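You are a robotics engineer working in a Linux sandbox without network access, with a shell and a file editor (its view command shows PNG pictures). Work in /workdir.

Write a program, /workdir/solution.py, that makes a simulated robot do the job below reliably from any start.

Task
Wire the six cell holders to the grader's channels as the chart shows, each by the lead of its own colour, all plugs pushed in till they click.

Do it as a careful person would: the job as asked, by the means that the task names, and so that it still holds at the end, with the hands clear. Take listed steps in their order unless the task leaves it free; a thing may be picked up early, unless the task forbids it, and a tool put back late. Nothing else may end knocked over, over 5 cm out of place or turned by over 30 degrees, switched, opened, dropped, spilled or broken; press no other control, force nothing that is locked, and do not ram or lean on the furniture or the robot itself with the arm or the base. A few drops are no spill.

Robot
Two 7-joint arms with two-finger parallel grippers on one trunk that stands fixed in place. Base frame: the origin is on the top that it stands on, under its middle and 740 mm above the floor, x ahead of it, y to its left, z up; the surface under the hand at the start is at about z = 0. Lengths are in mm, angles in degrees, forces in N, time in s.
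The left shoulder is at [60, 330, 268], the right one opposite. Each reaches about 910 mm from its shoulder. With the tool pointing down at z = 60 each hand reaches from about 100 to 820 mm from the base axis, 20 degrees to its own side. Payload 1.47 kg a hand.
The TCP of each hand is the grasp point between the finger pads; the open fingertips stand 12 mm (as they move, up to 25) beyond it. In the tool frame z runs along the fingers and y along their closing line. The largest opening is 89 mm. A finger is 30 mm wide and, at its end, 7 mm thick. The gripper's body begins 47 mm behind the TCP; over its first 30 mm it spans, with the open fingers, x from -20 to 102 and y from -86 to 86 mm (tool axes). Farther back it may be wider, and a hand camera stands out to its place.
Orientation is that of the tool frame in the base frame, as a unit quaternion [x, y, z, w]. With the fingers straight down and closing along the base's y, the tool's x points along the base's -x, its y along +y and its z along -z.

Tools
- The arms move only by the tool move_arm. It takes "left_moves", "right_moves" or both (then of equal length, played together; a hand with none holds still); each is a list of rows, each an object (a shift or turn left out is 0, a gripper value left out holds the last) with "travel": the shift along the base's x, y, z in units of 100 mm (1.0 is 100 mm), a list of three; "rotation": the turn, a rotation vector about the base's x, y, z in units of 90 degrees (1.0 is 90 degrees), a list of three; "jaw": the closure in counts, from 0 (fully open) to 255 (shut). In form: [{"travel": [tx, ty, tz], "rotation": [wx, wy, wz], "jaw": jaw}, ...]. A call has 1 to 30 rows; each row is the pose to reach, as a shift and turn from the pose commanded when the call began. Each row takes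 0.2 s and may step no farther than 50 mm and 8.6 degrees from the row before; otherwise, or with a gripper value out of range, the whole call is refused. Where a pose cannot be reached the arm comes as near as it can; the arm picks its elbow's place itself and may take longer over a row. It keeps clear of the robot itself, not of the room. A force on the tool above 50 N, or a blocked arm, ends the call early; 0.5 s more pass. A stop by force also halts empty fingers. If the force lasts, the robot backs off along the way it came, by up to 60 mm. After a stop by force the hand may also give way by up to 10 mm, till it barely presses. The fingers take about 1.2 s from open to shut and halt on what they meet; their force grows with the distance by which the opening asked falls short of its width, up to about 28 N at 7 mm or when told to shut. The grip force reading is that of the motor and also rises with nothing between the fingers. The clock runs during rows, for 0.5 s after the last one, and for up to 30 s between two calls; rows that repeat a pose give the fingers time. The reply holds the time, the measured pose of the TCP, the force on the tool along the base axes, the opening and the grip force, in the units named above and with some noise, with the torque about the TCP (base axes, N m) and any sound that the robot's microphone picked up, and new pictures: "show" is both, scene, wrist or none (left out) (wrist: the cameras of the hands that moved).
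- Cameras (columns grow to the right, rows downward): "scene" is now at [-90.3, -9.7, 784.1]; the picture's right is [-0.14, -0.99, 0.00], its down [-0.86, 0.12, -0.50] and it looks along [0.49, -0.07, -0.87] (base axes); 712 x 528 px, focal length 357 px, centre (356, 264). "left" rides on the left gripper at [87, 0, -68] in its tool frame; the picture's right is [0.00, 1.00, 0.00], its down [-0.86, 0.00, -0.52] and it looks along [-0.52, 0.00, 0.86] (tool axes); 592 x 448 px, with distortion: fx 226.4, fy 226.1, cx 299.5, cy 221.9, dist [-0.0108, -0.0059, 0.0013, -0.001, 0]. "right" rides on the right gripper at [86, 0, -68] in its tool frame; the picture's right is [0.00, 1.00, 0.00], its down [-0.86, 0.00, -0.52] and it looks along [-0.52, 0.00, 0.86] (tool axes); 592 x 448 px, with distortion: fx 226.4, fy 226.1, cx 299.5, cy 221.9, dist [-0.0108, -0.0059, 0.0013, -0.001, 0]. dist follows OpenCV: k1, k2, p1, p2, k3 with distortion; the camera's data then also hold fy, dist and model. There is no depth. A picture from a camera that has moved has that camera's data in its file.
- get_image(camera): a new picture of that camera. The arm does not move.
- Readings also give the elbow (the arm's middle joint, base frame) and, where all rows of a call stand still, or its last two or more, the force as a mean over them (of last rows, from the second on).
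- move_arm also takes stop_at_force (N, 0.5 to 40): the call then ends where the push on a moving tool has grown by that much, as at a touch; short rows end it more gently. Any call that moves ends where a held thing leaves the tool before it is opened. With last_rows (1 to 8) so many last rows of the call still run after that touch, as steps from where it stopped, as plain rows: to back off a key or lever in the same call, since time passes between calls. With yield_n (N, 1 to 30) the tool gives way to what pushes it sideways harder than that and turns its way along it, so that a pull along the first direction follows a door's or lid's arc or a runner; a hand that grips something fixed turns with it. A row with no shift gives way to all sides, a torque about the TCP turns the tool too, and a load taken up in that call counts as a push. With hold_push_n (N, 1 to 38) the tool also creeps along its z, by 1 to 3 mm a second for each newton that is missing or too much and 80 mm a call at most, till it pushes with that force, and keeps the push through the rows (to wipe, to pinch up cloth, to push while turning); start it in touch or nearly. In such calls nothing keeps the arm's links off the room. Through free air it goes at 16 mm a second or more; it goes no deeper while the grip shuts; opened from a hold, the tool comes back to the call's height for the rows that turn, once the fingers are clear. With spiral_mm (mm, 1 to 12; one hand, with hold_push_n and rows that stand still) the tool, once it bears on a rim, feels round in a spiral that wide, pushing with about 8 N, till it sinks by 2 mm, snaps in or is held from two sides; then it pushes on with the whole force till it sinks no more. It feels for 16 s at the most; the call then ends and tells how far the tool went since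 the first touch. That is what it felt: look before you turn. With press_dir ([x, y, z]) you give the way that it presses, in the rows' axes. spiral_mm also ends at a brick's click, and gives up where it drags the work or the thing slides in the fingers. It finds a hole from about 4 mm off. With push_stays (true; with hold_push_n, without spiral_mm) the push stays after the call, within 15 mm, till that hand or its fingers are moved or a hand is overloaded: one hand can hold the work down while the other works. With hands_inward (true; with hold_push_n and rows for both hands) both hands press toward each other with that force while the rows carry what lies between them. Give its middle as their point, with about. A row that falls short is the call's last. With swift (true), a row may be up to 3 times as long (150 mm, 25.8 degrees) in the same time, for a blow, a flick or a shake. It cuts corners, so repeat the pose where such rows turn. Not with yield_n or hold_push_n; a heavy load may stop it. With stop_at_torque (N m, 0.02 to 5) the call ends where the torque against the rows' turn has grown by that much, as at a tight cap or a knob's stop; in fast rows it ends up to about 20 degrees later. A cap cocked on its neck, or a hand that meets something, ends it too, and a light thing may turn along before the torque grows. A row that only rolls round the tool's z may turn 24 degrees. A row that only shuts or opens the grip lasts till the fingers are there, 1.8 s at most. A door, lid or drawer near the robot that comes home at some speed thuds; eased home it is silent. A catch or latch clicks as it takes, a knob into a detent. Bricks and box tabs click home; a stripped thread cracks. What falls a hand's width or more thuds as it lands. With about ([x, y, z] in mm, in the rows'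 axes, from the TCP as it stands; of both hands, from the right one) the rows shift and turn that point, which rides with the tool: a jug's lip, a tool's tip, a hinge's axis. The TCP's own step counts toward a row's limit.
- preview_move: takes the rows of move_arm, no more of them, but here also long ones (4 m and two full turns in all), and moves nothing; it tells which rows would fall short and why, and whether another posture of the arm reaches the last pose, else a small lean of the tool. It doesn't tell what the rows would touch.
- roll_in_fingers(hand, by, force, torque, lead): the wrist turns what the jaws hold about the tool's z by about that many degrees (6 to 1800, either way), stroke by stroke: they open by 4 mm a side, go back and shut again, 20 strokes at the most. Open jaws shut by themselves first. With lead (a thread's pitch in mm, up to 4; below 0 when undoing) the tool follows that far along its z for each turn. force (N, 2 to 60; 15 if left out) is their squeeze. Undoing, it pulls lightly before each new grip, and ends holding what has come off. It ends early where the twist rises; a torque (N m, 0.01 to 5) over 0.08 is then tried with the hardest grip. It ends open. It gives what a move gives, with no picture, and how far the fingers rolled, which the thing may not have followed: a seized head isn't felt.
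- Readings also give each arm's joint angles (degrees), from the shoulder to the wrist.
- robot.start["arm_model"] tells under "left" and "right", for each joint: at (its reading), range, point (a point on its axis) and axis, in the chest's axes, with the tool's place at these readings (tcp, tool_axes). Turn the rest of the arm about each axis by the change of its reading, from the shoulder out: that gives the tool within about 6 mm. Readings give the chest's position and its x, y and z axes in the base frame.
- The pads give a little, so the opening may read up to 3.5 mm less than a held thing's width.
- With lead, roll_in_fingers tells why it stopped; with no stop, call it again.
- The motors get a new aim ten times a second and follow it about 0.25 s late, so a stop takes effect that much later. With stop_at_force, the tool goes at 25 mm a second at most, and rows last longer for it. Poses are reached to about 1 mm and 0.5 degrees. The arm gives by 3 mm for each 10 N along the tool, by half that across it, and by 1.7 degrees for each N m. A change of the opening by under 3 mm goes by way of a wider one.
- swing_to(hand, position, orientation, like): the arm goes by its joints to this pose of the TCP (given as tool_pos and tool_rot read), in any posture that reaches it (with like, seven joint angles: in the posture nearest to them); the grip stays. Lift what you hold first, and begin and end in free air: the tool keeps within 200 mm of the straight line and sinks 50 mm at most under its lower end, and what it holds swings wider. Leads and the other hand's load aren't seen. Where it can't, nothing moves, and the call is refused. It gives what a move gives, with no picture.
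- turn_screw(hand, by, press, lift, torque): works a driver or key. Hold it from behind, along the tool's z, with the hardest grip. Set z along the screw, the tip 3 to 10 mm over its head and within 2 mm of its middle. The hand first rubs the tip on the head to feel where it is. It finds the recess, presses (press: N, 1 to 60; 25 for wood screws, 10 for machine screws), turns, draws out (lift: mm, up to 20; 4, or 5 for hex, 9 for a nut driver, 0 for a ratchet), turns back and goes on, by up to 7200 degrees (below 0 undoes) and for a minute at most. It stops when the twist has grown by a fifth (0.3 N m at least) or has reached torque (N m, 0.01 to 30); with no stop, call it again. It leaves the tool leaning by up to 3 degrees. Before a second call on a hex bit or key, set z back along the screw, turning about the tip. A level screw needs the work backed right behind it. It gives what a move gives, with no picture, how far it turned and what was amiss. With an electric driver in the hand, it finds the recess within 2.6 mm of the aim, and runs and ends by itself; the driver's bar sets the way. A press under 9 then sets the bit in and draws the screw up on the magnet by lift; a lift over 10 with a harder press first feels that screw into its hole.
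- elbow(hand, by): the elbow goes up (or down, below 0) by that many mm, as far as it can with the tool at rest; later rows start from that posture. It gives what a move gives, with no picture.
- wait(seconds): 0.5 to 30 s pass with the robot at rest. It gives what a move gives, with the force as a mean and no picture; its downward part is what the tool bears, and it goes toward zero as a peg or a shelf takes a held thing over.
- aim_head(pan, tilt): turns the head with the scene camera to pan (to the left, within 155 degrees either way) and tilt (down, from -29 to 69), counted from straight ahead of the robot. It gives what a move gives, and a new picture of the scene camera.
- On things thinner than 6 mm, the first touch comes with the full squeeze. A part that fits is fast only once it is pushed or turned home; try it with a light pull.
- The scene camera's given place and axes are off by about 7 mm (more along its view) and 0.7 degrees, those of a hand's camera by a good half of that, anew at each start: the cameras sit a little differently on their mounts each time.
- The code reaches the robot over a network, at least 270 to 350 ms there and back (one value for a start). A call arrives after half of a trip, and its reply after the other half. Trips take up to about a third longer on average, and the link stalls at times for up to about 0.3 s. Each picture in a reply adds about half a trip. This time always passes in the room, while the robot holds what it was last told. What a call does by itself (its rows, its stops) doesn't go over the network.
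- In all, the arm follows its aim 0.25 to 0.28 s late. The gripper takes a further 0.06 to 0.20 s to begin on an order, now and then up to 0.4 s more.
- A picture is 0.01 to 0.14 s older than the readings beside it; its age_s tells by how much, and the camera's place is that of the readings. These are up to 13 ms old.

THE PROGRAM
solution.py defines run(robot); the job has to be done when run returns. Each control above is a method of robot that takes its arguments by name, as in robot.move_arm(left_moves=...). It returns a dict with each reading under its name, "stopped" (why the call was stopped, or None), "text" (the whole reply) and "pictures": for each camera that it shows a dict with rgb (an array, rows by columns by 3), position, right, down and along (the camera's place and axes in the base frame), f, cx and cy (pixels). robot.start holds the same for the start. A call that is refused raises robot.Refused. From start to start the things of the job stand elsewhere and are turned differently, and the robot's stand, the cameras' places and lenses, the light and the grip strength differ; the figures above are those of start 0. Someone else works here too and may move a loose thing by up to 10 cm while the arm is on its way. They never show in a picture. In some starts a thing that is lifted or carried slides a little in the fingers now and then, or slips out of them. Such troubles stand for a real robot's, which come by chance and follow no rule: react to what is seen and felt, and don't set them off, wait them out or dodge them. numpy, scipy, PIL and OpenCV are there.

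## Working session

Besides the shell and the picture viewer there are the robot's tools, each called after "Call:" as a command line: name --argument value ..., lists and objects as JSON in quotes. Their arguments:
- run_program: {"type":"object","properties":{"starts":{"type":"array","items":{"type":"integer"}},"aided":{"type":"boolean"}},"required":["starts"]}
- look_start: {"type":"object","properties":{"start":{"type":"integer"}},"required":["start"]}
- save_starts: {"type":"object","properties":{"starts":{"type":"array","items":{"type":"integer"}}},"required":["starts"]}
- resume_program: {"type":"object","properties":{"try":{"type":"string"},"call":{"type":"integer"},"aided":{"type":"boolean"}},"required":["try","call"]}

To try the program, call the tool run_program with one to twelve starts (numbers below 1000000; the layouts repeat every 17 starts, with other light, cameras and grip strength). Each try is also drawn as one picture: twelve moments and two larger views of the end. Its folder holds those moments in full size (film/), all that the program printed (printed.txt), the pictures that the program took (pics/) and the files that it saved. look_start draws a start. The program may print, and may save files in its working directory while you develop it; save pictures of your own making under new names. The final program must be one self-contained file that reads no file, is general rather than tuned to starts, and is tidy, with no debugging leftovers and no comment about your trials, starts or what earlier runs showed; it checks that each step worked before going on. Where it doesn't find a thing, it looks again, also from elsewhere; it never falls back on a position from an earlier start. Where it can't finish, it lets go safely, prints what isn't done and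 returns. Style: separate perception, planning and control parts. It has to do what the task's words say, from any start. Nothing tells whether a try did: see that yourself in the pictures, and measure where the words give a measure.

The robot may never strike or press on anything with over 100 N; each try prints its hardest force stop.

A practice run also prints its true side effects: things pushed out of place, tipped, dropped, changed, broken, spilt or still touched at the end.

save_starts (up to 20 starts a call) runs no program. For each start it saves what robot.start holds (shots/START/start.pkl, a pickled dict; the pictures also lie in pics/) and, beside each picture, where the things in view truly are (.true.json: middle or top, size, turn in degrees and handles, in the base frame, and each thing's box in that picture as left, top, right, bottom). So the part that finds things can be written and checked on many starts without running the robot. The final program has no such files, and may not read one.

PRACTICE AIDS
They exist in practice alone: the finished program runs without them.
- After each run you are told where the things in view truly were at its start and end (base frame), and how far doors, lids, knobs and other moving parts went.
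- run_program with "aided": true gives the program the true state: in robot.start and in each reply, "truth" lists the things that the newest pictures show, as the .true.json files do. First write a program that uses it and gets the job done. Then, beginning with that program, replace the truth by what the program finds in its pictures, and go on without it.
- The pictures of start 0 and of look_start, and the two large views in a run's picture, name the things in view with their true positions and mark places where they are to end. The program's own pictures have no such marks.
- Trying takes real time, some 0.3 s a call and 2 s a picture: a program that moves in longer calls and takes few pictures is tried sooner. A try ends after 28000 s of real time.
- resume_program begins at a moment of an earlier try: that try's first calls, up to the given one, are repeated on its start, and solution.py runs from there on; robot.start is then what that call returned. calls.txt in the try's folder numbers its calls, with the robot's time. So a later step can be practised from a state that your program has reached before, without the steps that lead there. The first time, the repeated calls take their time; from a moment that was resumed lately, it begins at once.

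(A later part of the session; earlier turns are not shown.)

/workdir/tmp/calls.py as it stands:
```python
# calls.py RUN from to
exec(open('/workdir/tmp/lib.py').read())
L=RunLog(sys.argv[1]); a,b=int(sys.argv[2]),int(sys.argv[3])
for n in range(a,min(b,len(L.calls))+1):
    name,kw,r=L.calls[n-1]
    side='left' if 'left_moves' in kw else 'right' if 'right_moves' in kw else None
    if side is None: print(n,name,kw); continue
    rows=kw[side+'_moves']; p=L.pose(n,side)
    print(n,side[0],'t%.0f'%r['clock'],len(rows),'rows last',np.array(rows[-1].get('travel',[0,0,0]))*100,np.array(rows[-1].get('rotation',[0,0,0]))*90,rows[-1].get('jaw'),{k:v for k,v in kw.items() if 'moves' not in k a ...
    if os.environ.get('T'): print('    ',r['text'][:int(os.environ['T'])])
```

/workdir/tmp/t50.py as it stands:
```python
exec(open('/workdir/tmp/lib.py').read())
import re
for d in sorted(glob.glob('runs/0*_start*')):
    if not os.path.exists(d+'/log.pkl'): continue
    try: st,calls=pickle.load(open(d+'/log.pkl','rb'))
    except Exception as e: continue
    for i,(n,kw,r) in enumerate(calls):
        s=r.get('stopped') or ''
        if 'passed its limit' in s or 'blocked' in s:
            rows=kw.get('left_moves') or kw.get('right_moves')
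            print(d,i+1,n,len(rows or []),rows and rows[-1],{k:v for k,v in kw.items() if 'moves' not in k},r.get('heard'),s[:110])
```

```bash
cd /workdir; python tmp/rounds.py 024 | cut -c1-330; python tmp/t50.py | grep 024
```

```text
== 024_start36
  19 P yel(363,-161,114) l>5 @23 g12.7 (-1.5,0.0) OK swing
  41 P yel(400,-144,108) r>9 @45 roll16 h5 * down[-1,1,-3] g14.1 (0.0,0.0) OK
  62 P gre(279,83,-81) r>7 @65 h1 g12.7 (-1.25,0.0) OK
  82 P gre(326,86,-93) r>10 @85 INDIRECT g13.2 lay aside [210.8 101.6 29.4] *
  99 P gre(220,112,-9) r>10 @103 dip30 z14 h1 g13.4 (1.5,4.0) OK swing
  121 P red(373,32,-105) l>0 @125 down[0,2,0] g13.3 (-1.5,2.0) OK swing
  142 P red(412,21,-99) r>4 @146 roll19 h2 g15.2 (-3.25,1.0) OK
  161 P whi(300,-82,123) l>3 @165 sw5 slid[0,0,0] g13.1 (-2.0,1.0) OK swing
  203 P blu(248,-15,-153) r>6 @207 g12.9 (-1.25,0.0) OK swing
  226 P blu(291,-120,-108) r>2 @229 dip10 z9 h2 down[-2,0,-1] g12.8 (-1.5,-1.0) OK
  246 P pur(250,-149,117) l>8 @250 h1 g12.7 (-0.25,0.0) OK swing
  269 P pur(214,-167,120) r>11 @273 h4 g13.0 (2.0,-1.0) OK END [0, 1, 2, 3, 4, 5, 6, 7, 8, 9, 10, 11] failed 
== 024_start37
  19 P whi(280,-82,93) l>3 @23 g13.3 (-2.5,1.0) OK swing
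  59 P red(369,-25,-120) r>4 @63 g13.4 (-2.5,-1.0) OK swing
  102 P yel(361,-142,93) l>5 @105 g12.9 (-4.0,-5.0) OK
  165 P gre(314,17,-96) r>10 @168 INDIRECT down[2,1,0] g13.1 lay aside [327.8 31.3 25.8]
  183 P gre(339,32,-78) r>10 @187 dip10 z10 h1 down[3,-1,-1] g17.5 (3.0,16.0) sits badly lay aside [351.8 -192.3 24.2] *
  205 P gre(354,-199,-51) r>10 @209 dip10 z10 g13.3 (1.5,1.0) OK
  226 P pur(243,-140,81) l>8 @230 b0.57/0.58 sw50 slid[1,0,0] g13.2 (-1.75,-1.0) OK swing
  250 P pur(202,-131,63) r>11 @254 down[-1,2,0] g13.3 (1.5,-1.0) OK
  271 D blu(169,33,-47) l>76 @275 h0 g0.0 !!the fingers did not close on the cable alone
  283 D blu(137,79,-52) l>132 @286 h0 g3.3 *
  304 P blu(287,54,3) l>6 @307 down[1,0,-2] g13.2 (0.25,1.0) OK
  323 P blu(206,-50,-42) l>2 @326 down[1,-2,0] g13.2 (-1.25,0.0) OK END [0, 1, 2, 3, 4, 5, 6, 7, 8, 9, 10, 11] failed 
== 024_start38
  40 P whi(241,-254,72) r>1 @43 sw20 down[0,0,-7] !!something is under the fingers
  50 D whi(256,-353,148) r>108 @53 h0 g3.5
  95 P gre(292,-41,-51) r>7 @98 b0.6/0.74 sw60 h21 !!cables lie about the plug
  99 P gre(259,-61,-48) r>7 @102 g13.3 haul [244.6 -15.9 552.7] (-1.75,0.0) OK
  143 P red(259,-150,-99) r>4 @146 sw50 slid[1,0,0] g5.6 !!the fingers did not close on the plug alone
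  155 P red(258,-119,-111) r>4 @158 b0.76/0.66 sw60 slid[0,-1,1] g13.2 haul [224.6 -35.9 550.5] (-1.5,0.0) OK
  182 P red(199,-55,78) l>0 @186 g13.1 (-0.75,1.0) OK swing
  207 P yel(329,-152,66) l>5 @211 h2 g12.7 haul [264.5 164.1 549. ] (-0.25,1.0) OK
  235 P yel(252,141,75) r>9 @239 g13.3 (-1.0,2.0) OK swing
  257 P blu(121,-124,-102) r>6 @260 h1 g13.3 haul [124.6 44. 553.2] (-1.75,0.0) OK
  283 P blu(116,35,84) l>2 @287 g12.7 (-0.5,0.0) NOCLICK [-1.9 0.8 1.2] (0.25,0.0) OK
  311 D pur(271,-72,175) l>76 @315 h23 !!the cable does not lie free there swing
  318 D pur(332,-54,-150) l>124 @322 h18 !!the cable does not lie free there
  324 D pur(303,-66,-156) l>92 @328 h14 !!the cable does not lie free there
  330 D pur(272,-72,-179) l>60 @334 h24 !!the cable does not lie free there
  336 D pur(332,-54,-150) l>124 @340 h18 !!the cable does not lie free there
  342 D pur(308,-64,-157) l>116 @346 h16 * down[0,1,-5] !!something is under the fingers
  353 D pur(272,-72,-178) l>60 @357 None !!the cable does not lie free there
  359 D pur(332,-54,-150) l>140 @363 h18 * down[0,1,-5] !!something is under the fingers
  369 D pur(272,-72,180) l>60 @373 None !!the cable does not lie free there
  375 D pur(303,-66,-159) l>92 @379 h18 * down[2,1,-4] !!something is under the fingers
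  386 D pur(332,-54,-152) l>140 @390 h21 down[1,1,-3] g4.4 pull3 * pull2 * pull3 * pull2 <<stopped in row 3 (left hand): the held thing left the tool; the commanded pose is >> pull3 * pull3 * pull3 * pull3 * pull3 !!the lead is caught *
  420 P pur(212,-86,-171) r>8 @424 roll7 h3 g13.4 * pull2 pull0 (0.25,0.0) OK
  446 P pur(152,-86,-171) r>11 @449 sw45 slid[-1,0,0] g1.2 !!the fingers did not close on the plug alone
  457 P pur(192,-72,-138) r>11 @460 INDIRECT g13.3 lay aside [218.6 -75.9 25.7]
  473 P pur(219,-84,6) r>11 @477 dip-10 z11 g18.4 (2.5,-3.0) OK swing pressed 0 0.0 12.8 [0.7 0.1 0.4] [] pressed 1 0.0 12.8 [2.3 0.8 0.8] [] pressed 2 0.0 12.8 [2.8 0.5 -0.7] [] * shed [380.8 27.8 79.5] [-2.3, 1.3, 4.0] pull4 * shed [379.8 23.4 77.4] [-2.2, 1.1, -0.1] pull3 pressed 3 0.0 13.2 [2.8 0.2 1.6] [] * shed [380.1 -48.
== 024_start39
  37 P gre(344,66,-111) r>10 @40 INDIRECT g13.4 lay aside [329.2 69.5 26.6]
  55 P gre(333,62,-87) r>10 @58 dip10 z10 INDIRECT g13.2 lay aside [327.5 64.6 26.3] swing
  74 P gre(346,62,-45) r>10 @78 dip30 z16 INDIRECT g13.1 lay aside [327.9 44.6 26. ]
  93 P gre(334,42,-18) r>10 @97 g17.6 (1.75,-2.0) OK
  112 P red(374,-43,-99) r>4 @115 g13.4 (-3.25,-1.0) OK swing
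  131 P red(399,-55,-90) l>0 @135 roll-16 g14.0 * pull2 * pull2 pull1 (-0.75,-1.0) OK
  174 P blu(278,-102,-108) r>2 @177 z12 sw10 slid[0,0,0] g13.2 (3.0,-7.0) * pull2 * pull2 * pull3 * pull3 * pull3 * pull4 * pull3 * pull4 * !!the lead is caught
  210 D blu(312,-8,-39) r>156 @213 h0 g3.7
  286 P whi(291,-54,75) l>3 @290 b0.7/0.73 sw25 slid[0,0,0] g13.4 (-1.25,-2.0) OK
  323 D pur(237,-247,82) r>84 @327 h0 !!the grasp is out of reach
  335 D pur(236,-255,77) l>92 @339 h0 g3.7 !!the lead is caught
  361 P pur(230,-177,75) l>8 @364 b0.63/0.72 sw25 slid[0,1,0] g13.0 (-2.0,-1.0) OK
  380 P pur(406,-377,-42) r>11 @385 g13.0 (1.25,6.0) OK pressed 0 0.0 13.5 [0.5 -0.1 -0.5] [] pressed 4 0.0 12.8 [2.2 0.1 0.4] [] pressed 6 0.0 12.7 [0.7 0.9 -0.8] [] pressed 7 0.0 12.6 [1. 0.7 0.1] [] pressed 10 0.0 13.3 [0.8 0.2 -0.4] [] gap10:-1.75/1.0/0.9 END [0, 1, 2, 3, 4, 5, 6, 7, 8, 9, 10, 11] failed 
== 024_start40
  19 P whi(279,-149,90) l>3 @23 g12.9 (-2.0,0.0) OK swing
  114 P yel(404,-130,39) r>9 @118 roll12 h2 g12.5 (-0.75,10.0) OK
  136 P pur(234,-64,120) l>8 @140 g13.4 (-1.25,0.0) OK swing
  176 P gre(342,47,-63) r>7 @179 h3 g13.1 (-2.5,-1.0) OK
  215 P blu(211,-49,162) l>6 @219 g12.6 (-2.5,-1.0) OK swing
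  236 P blu(192,-148,-159) r>2 @241 h2 g17.7 (-0.25,-3.0) OK END [0, 1, 2, 3, 4, 5, 6, 7, 8, 9, 10, 11] failed 
== 024_start41
  20 P yel(317,-216,78) l>5 @24 g13.3 (-0.25,1.0) OK swing
  40 P yel(359,-205,99) r>9 @44 roll19 h2 g14.3 (-3.25,-1.0) OK
  61 P gre(298,-41,-84) r>7 @64 h3 g13.2 (-2.25,-2.0) OK
  78 P gre(341,-38,-96) r>10 @81 roll12 INDIRECT g13.3 lay aside [259.9 -30.9 27.4] *
  94 P gre(261,-40,-45) r>10 @98 g18.0 (3.0,-2.0) OK
  151 P red(244,-214,-87) r>4 @154 dip10 z10 sw10 h2 !!the grasp is out of reach
  160 P red(244,-214,-87) l>4 @164 dip10 z10 roll-22 h2 swing !!the left arm cannot get there
  170 P red(242,-172,-75) r>4 @174 dip-10 sw5 h7 down[0,1,-2] slid[-1,0,-1] g13.4 haul [264.6 -75.6 547.1] (-4.75,13.0) sits badly lay aside [288.5 -91.7 36.3] *
  197 D red(284,2,-73) r>100 @200 h0 g2.8 *
  217 P red(255,-93,-93) r>4 @220 g12.4 (-2.25,5.0) OK swing
  257 D whi(276,-389,114) r>132 @260 h0 g3.6
  279 P whi(299,-255,93) r>3 @282 sw45 h4 slid[0,0,0] g13.0 (-0.25,1.0) OK
  299 P whi(264,-362,-87) r>1 @302 dip-10 z12 g18.4 * pull2 * pull4 !!the lead is caught
  318 D whi(234,-293,-81) l>60 @322 h0 g2.7 swing
  340 P whi(251,-65,-18) l>1 @343 dip20 z12 sw14 h2 slid[-1,0,0] g12.9 (-4.0,5.0) NOCLICK [3.3 0.4 0.8] (-0.5,5.0) NOCLICK [4.2 0.6 0.2] lay aside [300.4 80.4 33.2]
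  372 P whi(298,79,33) l>1 @375 g18.0 (3.0,-8.0) OK
  389 P pur(176,-206,105) l>8 @392 swing g12.9 haul [204.5 104.4 552. ] (-1.5,-5.0) OK
  417 P pur(207,98,87) r>11 @421 g13.2 (-1.5,1.0) OK pressed 0 0.0 13.1 [0.5 0.8 0. ] [] pressed 2 0.0 12.7 [1.5 0.6 0.1] [] pressed 3 0.0 12.6 [0.5 0.6 0.3] [] pressed 4 0.0 13.0 [2.8 -0. 0.2] [] * shed [380. -92.9 100.4] [-9.1, -1.7, 12.0] pull7 pressed 5 0.0 12.8 [0.8 0.6 -0.4] [] pressed 6 0.0 13.3 [1.4 0.5 -0.2] [] pressed 
== 024_start42
  19 P whi(282,-152,93) l>3 @23 g12.7 (-2.5,1.0) OK swing
  42 P whi(326,-151,108) l>1 @45 roll-7 h2 g13.6 (-3.5,-1.0) OK
  82 P red(387,-50,-111) l>0 @86 roll-12 down[2,0,0] g14.6 (-0.5,0.0) OK
  122 P pur(197,-210,105) l>11 @125 INDIRECT g12.6 lay aside [287.3 -174.5 25.2] swing
  163 P blu(252,-37,-99) r>6 @166 down[-3,1,1] g13.4 (-2.25,0.0) OK
  183 P blu(292,-45,-105) r>2 @186 sw10 slid[0,1,0] g12.7 (-3.25,-1.0) OK swing
  203 P yel(354,-118,87) l>5 @207 g13.1 (-1.75,0.0) OK swing
  248 P gre(348,118,-102) r>7 @251 sw15 h21 !!cables lie about the plug
  252 D gre(314,210,-104) l>76 @257 h0 * g3.2
  277 P gre(381,118,-72) r>7 @281 b0.55/0.55 roll25 h30 !!cables lie about the plug
  282 P gre(242,164,-153) r>7 @286 g13.2 haul [313.6 -174.6 551.4] (-3.5,-6.0) OK
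  311 P gre(292,116,60) r>10 @314 dip10 z12 b0.79/0.67 sw49 slid[-1,1,3] g13.1 (2.75,0.0) OK swing END [0, 1, 2, 3, 4, 5, 6, 7, 8, 9, 10, 11] failed 
== 024_start43
  19 P pur(301,-204,84) l>8 @23 g13.3 (-3.0,-1.0) OK swing
  131 P red(401,-5,-96) r>4 @135 roll16 * g14.4 (-4.25,-1.0) OK
  152 D whi(327,-120,133) l>76 @156 h0 g2.5 swing
  176 D whi(342,-130,136) l>92 @179 h0 down[-2,0,1] g2.7
  197 P whi(312,-113,150) l>3 @201 dip20 z13 g13.3 (-2.25,7.0) OK swing
  219 P whi(273,-70,141) l>1 @222 dip-10 sw59 * slid[0,1,0] g0.0 !!the fingers did not close on the plug alone
  232 P whi(321,-88,159) l>1 @236 dip-10 roll-16 h20 !!cables lie about the plug swing
  239 D whi(348,-183,1) l>156 @242 h0 g3.8
  261 P whi(282,73,33) l>1 @264 dip-10 g13.2 (-4.0,10.0) OK
  280 P yel(374,-98,114) l>5 @283 sw40 slid[-1,0,0] g13.1 (-1.5,0.0) OK
  302 P yel(412,-83,120) r>9 @306 roll22 h1 g14.6 (-2.5,0.0) OK
  325 P blu(169,30,-108) r>6 @328 g12.8 (-2.5,-1.0) OK swing
  345 P blu(260,-128,-105) r>2 @348 h1 g13.4 (-2.0,1.0) OK END [0, 1, 2, 3, 4, 5, 6, 7, 8, 9, 10, 11] failed 
== 024_start44
  58 P red(336,11,-96) r>4 @62 g13.4 (0.0,1.0) OK swing
  117 P yel(411,-97,99) r>9 @121 roll19 h1 g14.5 (-0.5,0.0) OK
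  157 P pur(216,-134,75) r>11 @161 h2 g12.7 (-0.25,0.0) OK
  193 P gre(274,90,-84) l>10 @197 sw10 slid[0,0,0] g13.2 (0.25,-1.0) OK
  231 P blu(236,131,-81) l>2 @235 sw15 slid[0,0,0] g13.3 (-1.75,1.0) OK swing END [0, 1, 2, 3, 4, 5, 6, 7, 8, 9, 10, 11] failed 
== 024_start45
  19 P gre(331,78,-66) r>7 @22 h1 down[1,2,0] g12.7 (-0.75,0.0) OK
  39 P gre(292,60,-42) r>10 @43 h4 g13.1 (-0.75,1.0) OK
  62 P whi(311,-126,87) l>3 @66 sw50 slid[0,0,-2] g12.9 (-2.75,0.0) OK swing
  85 P whi(275,-156,84) l>1 @88 sw15 slid[1,2,1] g13.3 (-0.25,-5.0) OK
  106 P red(372,-97,-60) l>0 @109 down[1,2,0] g13.2 (-1.0,2.0) OK
  169 P blu(256,48,-48) r>2 @172 dip-10 z9 h2 down[1,-1,-2] g13.4 (-0.5,0.0) OK
  232 P pur(220,-221,78) r>8 @235 b0.61/0.67 sw55 slid[0,-2,-1] g12.8 (2.0,-2.0) OK swing
  256 P pur(269,-239,87) r>11 @259 sw35 slid[0,-1,1] g13.3 (2.0,-2.0) OK END [0, 1, 2, 3, 4, 5, 6, 7, 8, 9, 10, 11] failed 
== 024_start47
  37 P red(417,11,-90) l>0 @41 roll-22 h7 g14.7 (-2.25,-2.0) OK
  57 P whi(285,-157,75) l>3 @60 down[0,-1,-2] g12.6 (-3.25,0.0) OK
  136 P gre(333,-31,-96) r>7 @139 sw15 slid[0,-1,0] g13.2 (-2.75,-1.0) OK
  154 D gre(352,81,152) l>188 @158 h0 * down[2,1,0] g3.8 swing
  176 P gre(289,-8,87) r>10 @180 dip10 z13 sw59 h6 slid[-1,1,0] g13.3 (3.0,11.0) NOCLICK [6.9 -0. 7.9] (3.5,5.0) NOCLICK [7. -1.7 5.5] lay aside [359. -209.8 22.3] *
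  217 P gre(370,-214,141) r>10 @220 g18.8 (-2.5,16.0) OK
  257 P pur(218,-10,114) r>11 @260 h4 g12.9 (1.25,-1.0) OK swing
  280 P blu(198,65,-111) r>6 @283 g12.8 (-2.75,-1.0) OK swing
  300 P blu(384,524,-27) l>2 @304 dip-15 z10 sw39 slid[0,1,0] g0.0 !!the fingers did not close on the plug alone
  314 P blu(236,53,-117) r>2 @318 h2 g13.2 (-2.75,-1.0) OK END [0, 1, 2, 3, 4, 5, 6, 7, 8, 9, 10, 11] failed 
== 024_start49
  41 P whi(290,-43,84) l>1 @44 h4 g13.2 (-1.25,1.0) OK
  80 P gre(380,15,-111) r>10 @83 h2 INDIRECT g12.8 lay aside [308.7 5.4 29.7] * swing
  98 P gre(315,-2,-9) r>10 @102 dip10 z10 h5 g18.3 (3.0,-3.0) OK
  118 P red(324,-94,-93) r>4 @121 sw25 slid[1,1,0] g13.1 (-0.5,3.0) OK
  178 P blu(243,92,-69) r>2 @181 dip-10 z11 h1 g13.3 (0.75,8.0) OK swing
  199 P yel(372,-206,111) r>5 @202 h2 g13.4 (0.25,-1.0) OK
  218 P yel(420,-190,57) r>9 @221 roll16 h17 !!cables lie about the plug
  222 P yel(432,-33,0) r>5 g12.9 <pop> note unplugged 1.48 ['pop'] haul [315.5 -234.6 552. ] (1.0,1.0) OK
  245 P yel(312,-206,-63) r>9 @249 pull0 g13.1 (-1.25,1.0) OK
  268 P pur(231,-150,102) l>8 @272 b0.78/0.59 sw50 slid[0,0,0] g13.2 (-1.0,0.0) OK swing
  290 P pur(184,-159,102) r>11 @294 h1 down[0,0,-2] g13.2 (0.25,0.0) OK END [0, 1, 2, 3, 4, 5, 6, 7, 8, 9, 10, 11] failed 
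runs/024_start38 542 move_arm 2 {'travel': [-0.038209999999999696, 0.008399999999999963, -0.1592], 'rotation': [-0.0033911796170874543, 0.0069376921235599276, 0.0077508070214463215]} {'show': 'none'} None stopped in row 2 (right hand): the force on the tool passed its limit at 50 N (the readings are from after the
```

```bash
cd /workdir; grep -n "pressed\|shed\|not pressed\|HEARD" runs/024_start38/log.txt runs/024_start41/log.txt | cut -c1-170; J=1 python tmp/calls.py 024_start38 508 548 | cut -c1-260; J=1 python tmp/calls.py 024_start41 455 470 | cut -c1-260
```

```text
runs/024_start38/log.txt:13:[36] pushed [ 0.2  0.8 -0.1] ['snap'] 12.7
runs/024_start38/log.txt:36:[91] pushed [1.2 0.7 2.5] ['snap'] 12.9
runs/024_start38/log.txt:53:[122] pushed [ 0.9  0.6 -0.4] ['snap'] 13.0
runs/024_start38/log.txt:63:[139] pushed [-0.1  0.9 -1.3] ['snap'] 12.8
runs/024_start38/log.txt:84:[179] pushed [1.2 0.8 0.5] ['snap'] 12.8
runs/024_start38/log.txt:94:[200] pushed [0.5 0.5 0.3] ['snap'] 13.1
runs/024_start38/log.txt:110:[232] pushed [-0.3 -0.2  0.5] ['snap'] 13.2
runs/024_start38/log.txt:120:[252] pushed [ 0.3  1.1 -0.2] ['snap'] 12.7
runs/024_start38/log.txt:132:[280] pushed [ 1.   0.7 -0.4] ['snap'] 12.5
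runs/024_start38/log.txt:142:[301] pushed [-1.9  0.8  1.2] [] 12.8
runs/024_start38/log.txt:145:[308] pushed [0.5 0.6 2.8] ['snap'] 12.8
runs/024_start38/log.txt:240:[442] pushed [1.2 0.2 1.2] ['snap'] 13.4
runs/024_start38/log.txt:267:[490] pushed [1.5 0.9 4.3] ['snap'] 18.1
runs/024_start38/log.txt:270:[502] pressed 0 0.0 12.8 [0.7 0.1 0.4] []
runs/024_start38/log.txt:272:[510] pressed 1 0.0 12.8 [2.3 0.8 0.8] []
runs/024_start38/log.txt:274:[519] pressed 2 0.0 12.8 [ 2.8  0.5 -0.7] []
runs/024_start38/log.txt:276:[521] shed [380.8  27.8  79.5] [-2.3, 1.3, 4.0]
runs/024_start38/log.txt:279:[525] shed [379.8  23.4  77.4] [-2.2, 1.1, -0.1]
runs/024_start38/log.txt:282:[537] pressed 3 0.0 13.2 [2.8 0.2 1.6] []
runs/024_start38/log.txt:284:[539] shed [380.1 -48.8  89.5] [-6.0, -1.1, 4.5]
runs/024_start38/log.txt:288:[548] pressed 4 0.0 12.8 [2.4 0.3 1. ] []
runs/024_start38/log.txt:290:[555] pressed 5 0.0 13.0 [ 0.7  0.9 -0.7] []
runs/024_start38/log.txt:292:[564] pressed 6 0.0 12.8 [0.9 1.4 0.8] []
runs/024_start38/log.txt:294:[573] pressed 7 0.0 12.7 [1.3 1.  0.7] []
runs/024_start38/log.txt:296:[583] pressed 9 0.0 12.7 [ 1.   1.2 -0.3] []
runs/024_start38/log.txt:298:[592] pressed 10 0.0 12.8 [0.8 0.2 0.2] []
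runs/024_start41/log.txt:13:[36] pushed [-0.1 -0.   0.3] ['snap'] 13.3
runs/024_start41/log.txt:24:[57] pushed [0.9 0.4 0.2] ['snap'] 13.1
runs/024_start41/log.txt:34:[75] pushed [ 1.5  0.4 -0.1] ['snap'] 12.8
runs/024_start41/log.txt:53:[109] pushed [2.7 0.4 2.9] ['snap'] 18.0
runs/024_start41/log.txt:63:[130] pushed [ 0.6  0.3 -0.4] ['snap'] 12.8
runs/024_start41/log.txt:73:[148] pushed [ 1.   0.5 -0.2] ['snap'] 13.4
runs/024_start41/log.txt:117:[231] pushed [ 1.6  0.5 -0.2] ['snap'] 12.9
runs/024_start41/log.txt:128:[250] pushed [-0.5  0.7 -0.7] ['snap'] 13.1
runs/024_start41/log.txt:151:[295] pushed [0.7 0.4 0.3] ['snap'] 12.8
runs/024_start41/log.txt:181:[356] pushed [3.3 0.4 0.8] [] 12.9
runs/024_start41/log.txt:184:[363] pushed [4.2 0.6 0.2] [] 12.9
runs/024_start41/log.txt:195:[386] pushed [0.8 0.4 4.4] ['snap'] 17.9
runs/024_start41/log.txt:207:[414] pushed [ 0.6 -0.3  1.2] ['snap'] 12.7
runs/024_start41/log.txt:217:[435] pushed [-0.7  0.7 -0.8] ['snap'] 12.8
runs/024_start41/log.txt:219:[445] pressed 0 0.0 13.1 [0.5 0.8 0. ] []
runs/024_start41/log.txt:221:[454] pressed 2 0.0 12.7 [1.5 0.6 0.1] []
runs/024_start41/log.txt:223:[463] pressed 3 0.0 12.6 [0.5 0.6 0.3] []
runs/024_start41/log.txt:225:[470] pressed 4 0.0 13.0 [ 2.8 -0.   0.2] []
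runs/024_start41/log.txt:227:[472] shed [380.  -92.9 100.4] [-9.1, -1.7, 12.0]
runs/024_start41/log.txt:230:[481] pressed 5 0.0 12.8 [ 0.8  0.6 -0.4] []
runs/024_start41/log.txt:232:[490] pressed 6 0.0 13.3 [ 1.4  0.5 -0.2] []
runs/024_start41/log.txt:234:[499] pressed 7 0.0 12.7 [1.3 0.3 0.2] []
runs/024_start41/log.txt:236:[509] pressed 9 0.0 12.7 [ 0.9  0.4 -0.1] []
runs/024_start41/log.txt:238:[518] pressed 10 0.0 18.3 [1.8 0.7 0.5] []
508 l t1701 7 rows last [ -0.   -0.1 -15.9] [0.1 0.  0. ] None {'stop_at_force': 6} -> [374.1  93.5  57.3] [ 0.   0.1 -0.5] w 28.0 F [0.1, 0.3, 0.6]   [  37    4    0  145    1   31 -144]
509 l t1703 1 rows last [0 0 0] [0 0 0] 255 {} -> [373.8  94.1  56.7] [ 0.1  0.1 -0.3] w 13.1 F [-0.2, 1.0, 0.1]   [  37    4    0  145    1   31 -144]
510 l t1720 15 rows last [0 0 0] [0 0 0] None {'hold_push_n': 20.0, 'spiral_mm': 1} -> [375.2  94.3  56.9] [ 0.1 -0.1 -1. ] w 12.8 F [-9.9, 3.0, 6.5]   [  35    4    2  145    2   31 -145]
511 l t1722 1 rows last [0 0 0] [0 0 0] 175 {} -> [375.1  94.3  56.9] [ 0.1 -0.2 -0.9] w 27.9 F [-0.3, 0.1, -0.1]   [  35    4    2  145    2   31 -145]
512 l t1726 3 rows last [-0.1  0.  73.1] [ 0.1  0.1 -0. ] None {'stop_at_force': 3.5} -> [378.7  93.5 128.3] [ 0.1 -0.1 -0.5] w 27.9 F [0.4, 0.2, -1.1]   [  35   -5    2  141    1   44 -144]
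513 l t1727 3 rows last [ -3.3 -69.8 -23.4] [ 0.8 -0.2 -0.1] 175 {} -> [374.6  23.8 105.3] [0.1 0.1 0.3] w 27.9 F [0.7, 0.3, 0.2]   [  38    5    6  133   -1   42 -134]
514 l t1730 2 rows last [ -0.5   0.1 -33.7] [-0.1  0.  -0. ] None {'stop_at_force': 11.0} -> [374.8  24.4  72. ] [0.1 0.1 0.3] w 27.9 F [0.4, 1.0, 0.0]   [  38    9    6  134   -2   37 -134]
515 l t1731 1 rows last [-0.6 -0.   0. ] [-0.1  0.  -0. ] None {} -> [374.7  24.5  71.9] [0.1 0.1 0.3] w 27.9 F [0.0, 1.1, -0.9]   [  38    9    6  135   -2   36 -134]
516 l t1732 1 rows last [-0.6 -0.1  0.1] [-0.1  0.  -0. ] None {} -> [373.7  24.7  72.8] [0.1 0.1 0.3] w 27.9 F [0.4, 1.6, -0.9]   [  38    9    6  135   -2   37 -134]
517 l t1734 7 rows last [ -0.3  -0.1 -16.2] [-0.1  0.  -0. ] None {'stop_at_force': 6} -> [373.6  23.9  55.7] [ 0.1  0.1 -0.1] w 27.9 F [0.0, 0.1, 0.4]   [  38   11    6  135   -2   33 -134]
518 l t1736 1 rows last [0 0 0] [0 0 0] 255 {} -> [373.1  24.7  55.2] [ 0.2 -0.   0. ] w 13.2 F [-1.4, 1.7, -0.5]   [  38   11    6  136   -2   33 -134]
519 l t1753 15 rows last [0 0 0] [0 0 0] None {'hold_push_n': 20.0, 'spiral_mm': 1} -> [375.7  24.8  55.4] [-0.2 -0.5  0.9] w 12.8 F [-7.0, -2.6, 1.0]   [  36   12    8  134   -4   35 -133]
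520 l t1755 1 rows last [0 0 0] [0 0 0] 175 {} -> [375.8  24.8  55.4] [-0.2 -0.5  0.9] w 28.1 F [0.5, 0.2, -0.3]   [  36   12    8  134   -4   35 -134]
521 l t1757 3 rows last [ 0.1  0.  74.6] [-0.  0.  0.] None {'stop_at_force': 3.5} -> [380.8  27.8  79.5] [0.2 0.  1.3] w 28.1 F [-2.3, 1.3, 4.0]  stopped in row 2 (left hand): the force on the tool changed  [  35    9    9  133   -4   39 -134]
522 l t1759 4 rows last [0 0 0] [0 0 0] None {} -> [380.8  27.9  79.6] [0.2 0.  1.1] w 28.1 F [-1.5, 0.1, 4.3]   [  35    9    9  133   -4   39 -134]
523 l t1761 1 rows last [0 0 0] [0 0 0] 152 {} -> [380.7  28.1  79.6] [0.3 0.  1.3] w 35.9 F [0.4, -0.1, -0.5]   [  35    9    9  133   -4   39 -133]
524 l t1762 1 rows last [ -5.   -3.1 -12.1] [-0.3  0.5 -0.5] None {} -> [380.8  23.1  77.9] [0.1 1.1 0.9] w 36.6 F [1.1, 4.5, 19.1]   [  36    9    9  134   -5   37 -132]
525 l t1764 3 rows last [ 0.   0.  52.1] [0. 0. 0.] None {'stop_at_force': 3.5} -> [379.8  23.4  77.4] [-0.   0.9  0.8] w 39.3 F [-2.2, 1.1, -0.1]  stopped in row 1 (left hand): the force on the tool changed  [  35    9    9  134   -4   37 -132]
526 l t1765 4 rows last [0 0 0] [0 0 0] None {} -> [379.6  22.1  77.8] [-0.   1.1  0.8] w 35.7 F [-4.1, -1.0, -0.7]   [  35    9    9  134   -4   37 -132]
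527 l t1767 1 rows last [0 0 0] [0 0 0] 130 {} -> [379.9  23.1  77.4] [-0.2  0.9  0.8] w 43.2 F [-3.4, 1.6, 0.2]   [  35    9    9  134   -4   37 -133]
528 l t1768 1 rows last [1.  0.1 0.2] [ 0.1 -0.2  0.2] None {} -> [379.8  23.2  77.3] [-0.1  1.1  0.9] w 43.4 F [-5.4, -0.9, -1.2]   [  35    9    9  134   -5   37 -132]
529 l t1771 3 rows last [-0.7  0.1 52.5] [ 0.   0.  -0.2] None {'stop_at_force': 3.5} -> [380.9  22.8 129.6] [0.3 1.4 0.8] w 43.4 F [-0.9, -0.3, 0.4]   [  35    3   10  131   -3   46 -133]
530 l t1772 2 rows last [ 0.8 -0.3 30.1] [-0.1 -0.2  0.3] None {} -> [381.6  22.7 159.9] [0.3 1.4 0.8] w 43.4 F [0.9, -0.2, -0.7]   [  35    0   10  129   -2   51 -134]
531 l t1775 11 rows last [-91.1 447.2 160. ] [-1.4  0.8 59.7] None {} -> [290.4 470.4 320.8] [60.1 -0.4 -0.2] w 43.4 F [0.4, 0.5, -0.9]   [   2  -46  -22  136  -15   88 -133]
532 r t1778 12 rows last [  83.2  421.8 -214.8] [ 0.   0.  59.5] 175 {} -> [373.3 -48.3 106.1] [-0.3 -0.   0.1] w 27.7 F [0.2, -0.2, 0.5]   [  21    2   21  137   -1   41 -137]
533 r t1781 2 rows last [  0.1   0.1 -34.1] [-0.  -0.   0.1] None {'stop_at_force': 11.0} -> [372.9 -46.1  70.6] [-0.1 -0.   0. ] w 27.7 F [0.0, 0.3, 0.3]   [  22    7   20  138   -4   35 -135]
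534 r t1782 1 rows last [ 0.2 -0.6  0.4] [0. 0. 0.] None {} -> [374.2 -47.7  72.1] [-0.  -0.   0.1] w 27.7 F [0.3, -0.3, -0.3]   [  21    7   20  138   -4   35 -135]
535 r t1784 7 rows last [ -0.2  -0.1 -16.1] [-0. -0.  0.] None {'stop_at_force': 6} -> [374.1 -49.1  56. ] [ 0.  -0.   0.1] w 27.7 F [0.1, -0.4, -0.5]   [  21    9   20  139   -6   33 -134]
536 r t1786 1 rows last [0 0 0] [0 0 0] 255 {} -> [373.8 -47.6  56.1] [0.1 0.  0.2] w 13.2 F [0.5, 2.1, -0.5]   [  22    9   20  139   -6   32 -134]
537 r t1803 15 rows last [0 0 0] [0 0 0] None {'hold_push_n': 20.0, 'spiral_mm': 1} -> [376.3 -47.9  57.5] [ 1.2 -3.3  0.1] w 13.2 F [-5.6, 4.2, -5.2]   [  19   11   22  136   -3   36 -138]
538 r t1805 1 rows last [0 0 0] [0 0 0] 175 {} -> [376.3 -47.9  57.5] [ 1.  -3.3  0.3] w 27.9 F [0.4, 0.6, 0.0]   [  19   11   22  136   -3   36 -138]
539 r t1807 3 rows last [ 0.   0.  72.5] [ 0.1  0.  -0.1] None {'stop_at_force': 3.5} -> [380.1 -48.8  89.5] [ 0.4 -2.6  0.6] w 28.1 F [-6.0, -1.1, 4.5]  stopped in row 2 (right hand): the force on the tool changed [  18    6   22  135    0   41 -140]
540 r t1809 4 rows last [0 0 0] [0 0 0] None {} -> [380.2 -48.8  89.5] [ 0.4 -2.7  0.5] w 28.1 F [-8.1, -1.4, 5.1]   [  18    6   22  135    0   41 -140]
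541 r t1811 1 rows last [0 0 0] [0 0 0] 152 {} -> [380.1 -48.6  89.9] [ 0.4 -2.7  0.6] w 36.1 F [-0.4, 0.5, -0.9]   [  18    6   22  135    0   41 -140]
542 r t1812 2 rows last [ -3.8   0.8 -15.9] [-0.3  0.6  0.7] None {} -> [379.6 -49.   83.3] [ 0.4 -3.2  0.2] w 36.1 F [-0.7, -0.2, -0.3]  stopped in row 2 (right hand): the force on the tool passed  [  18    7   22  135   -1   41 -139]
543 r t1814 2 rows last [ 0.   0.  36.7] [0. 0. 0.] None {} -> [377.8 -47.7 121. ] [ 0.4 -3.2  0.4] w 36.1 F [-0.5, -0.6, -0.7]   [  18    2   23  133    2   47 -141]
544 r t1815 2 rows last [ -5.6 -42.7 -14.4] [-0.3 -3.2 -0.3] 175 {} -> [373.1 -89.8 105.5] [ 0.3  0.1 -0. ] w 28.2 F [0.2, 0.0, 0.3]   [  16   -3   21  143    2   40 -144]
545 r t1817 2 rows last [  0.1  -0.5 -33.9] [ 0.   0.  -0.1] None {'stop_at_force': 11.0} -> [373.6 -92.1  72. ] [ 0.3  0.1 -0. ] w 28.2 F [-0.6, 0.2, 0.1]   [  16    2   21  144   -1   34 -142]
546 r t1819 7 rows last [ -0.1   0.2 -16. ] [ 0.   0.  -0.1] None {'stop_at_force': 6} -> [374. -92.  56.] [ 0.3  0.1 -0. ] w 28.2 F [-0.5, 0.4, 0.4]   [  16    5   21  144   -3   31 -141]
547 r t1821 1 rows last [0 0 0] [0 0 0] 255 {} -> [374.  -90.4  56.1] [-0.   0.1  0.1] w 13.3 F [-0.9, 2.6, 0.0]   [  16    5   21  144   -3   31 -140]
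548 r t1832 15 rows last [0 0 0] [0 0 0] None {'hold_push_n': 20.0, 'spiral_mm': 1} -> [375.8 -91.   56.9] [ 0.8 -1.8  0.6] w 12.8 F [-0.7, 0.8, 1.0]  stopped in row 15 (right hand): it sank and bears again, or  [  15    5   21  143   -1   33 -144]
455 l t1467 1 rows last [0 0 0] [0 0 0] 175 {} -> [374.5  25.3  56.3] [-0.1 -0.6 -0.9] w 28.3 F [0.5, -0.9, -0.3]   [  68   12  -23  135   10   34 -144]
456 l t1471 3 rows last [ 0.1  0.  73.8] [0.  0.  0.1] None {'stop_at_force': 3.5} -> [377.6  27.2 130.6] [-0.   0.1  0.2] w 28.3 F [-0.6, -0.1, 0.2]   [  68    2  -24  132    1   46 -137]
457 l t1472 1 rows last [ 2.2  1.3 29.8] [ 0.8 -0.5  0.1] None {} -> [379.8  28.3 160.1] [-0.   0.7  0.6] w 28.3 F [0.1, -0.1, -0.4]   [  68   -1  -24  130   -2   51 -135]
458 l t1475 11 rows last [-88.3 442.5 160. ] [-0.5  0.1 60. ] None {} -> [291.4 471.  319.7] [60.   0.   0.5] w 28.3 F [-0.6, 1.0, 1.3]   [  28  -56  -35  134  -28   96 -117]
459 r t1479 12 rows last [  83.3  422.  -213.9] [-0.1 -0.  60.1] 175 {} -> [373.7 -48.5 106.1] [-0.1 -0.2 -0. ] w 28.1 F [0.2, -0.2, -0.5]   [  41    2    1  137    0   42 -138]
460 r t1482 2 rows last [ -0.1   0.2 -34. ] [ 0.  -0.1  0. ] None {'stop_at_force': 11.0} -> [373.8 -48.2  72.3] [ 0.2  0.1 -0.1] w 28.1 F [-1.2, -0.6, -0.2]   [  41    6    1  138    0   35 -138]
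461 r t1484 7 rows last [ -0.2   0.1 -16.1] [ 0.   0.  -0.1] None {'stop_at_force': 6} -> [373.2 -49.2  56.5] [ 0.2  0.1 -0.1] w 28.1 F [0.4, 0.3, -0.5]   [  41    8    1  139   -1   32 -138]
462 r t1485 1 rows last [0 0 0] [0 0 0] 255 {} -> [373.3 -47.8  56.4] [ 0.3  0.1 -0. ] w 13.2 F [0.3, 2.8, 0.3]   [  41    8    1  139    0   32 -138]
463 r t1503 15 rows last [0 0 0] [0 0 0] None {'hold_push_n': 20.0, 'spiral_mm': 1} -> [373.8 -47.3  56.4] [ 0.2 -0.2 -0.9] w 12.6 F [-7.6, -2.3, 7.4]   [  38    9    4  138   -2   34 -136]
464 r t1505 1 rows last [0 0 0] [0 0 0] 175 {} -> [373.7 -47.4  56.4] [ 0.1 -0.3 -0.9] w 28.0 F [-0.2, -0.1, -0.6]   [  38    9    4  138   -2   34 -136]
465 r t1509 3 rows last [-0.1 -0.1 73.6] [-0.   0.1 -0.1] None {'stop_at_force': 3.5} -> [375.8 -46.  128.9] [ 0.2 -0.1  0.3] w 28.0 F [0.2, 0.1, 0.0]   [  37    0    4  135    1   45 -139]
466 r t1510 2 rows last [ -0.9 -43.9 -23.7] [ 0.5 -0.3 -0.1] 175 {} -> [375.2 -89.6 105.7] [0.1 0.3 0.9] w 28.0 F [0.3, -0.1, 0.5]   [  35   -3    2  143    1   39 -144]
467 r t1513 2 rows last [ -0.5  -0.4 -33.9] [-0.3  0.1 -0. ] None {'stop_at_force': 11.0} -> [374.  -90.3  71.6] [0.1 0.3 0.8] w 28.0 F [-0.3, -0.3, -0.6]   [  35    2    2  145    1   33 -144]
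468 r t1515 7 rows last [ -0.2  -0.2 -15.9] [-0.2  0.1 -0. ] None {'stop_at_force': 6} -> [374.8 -90.5  56. ] [0.1 0.3 0.5] w 28.0 F [0.1, 0.0, -0.7]   [  35    4    2  145    0   30 -143]
469 r t1516 1 rows last [0 0 0] [0 0 0] 255 {} -> [374.8 -90.5  56. ] [0.1 0.3 0.5] w 13.4 F [0.2, 0.0, -0.1]   [  35    4    2  145    0   30 -143]
470 r t1534 15 rows last [0 0 0] [0 0 0] None {'hold_push_n': 20.0, 'spiral_mm': 1} -> [376.2 -90.9  56.2] [ 0.1 -0.5  1.4] w 13.0 F [-9.4, 4.1, 4.5]   [  32    4    4  144    2   30 -145]
```

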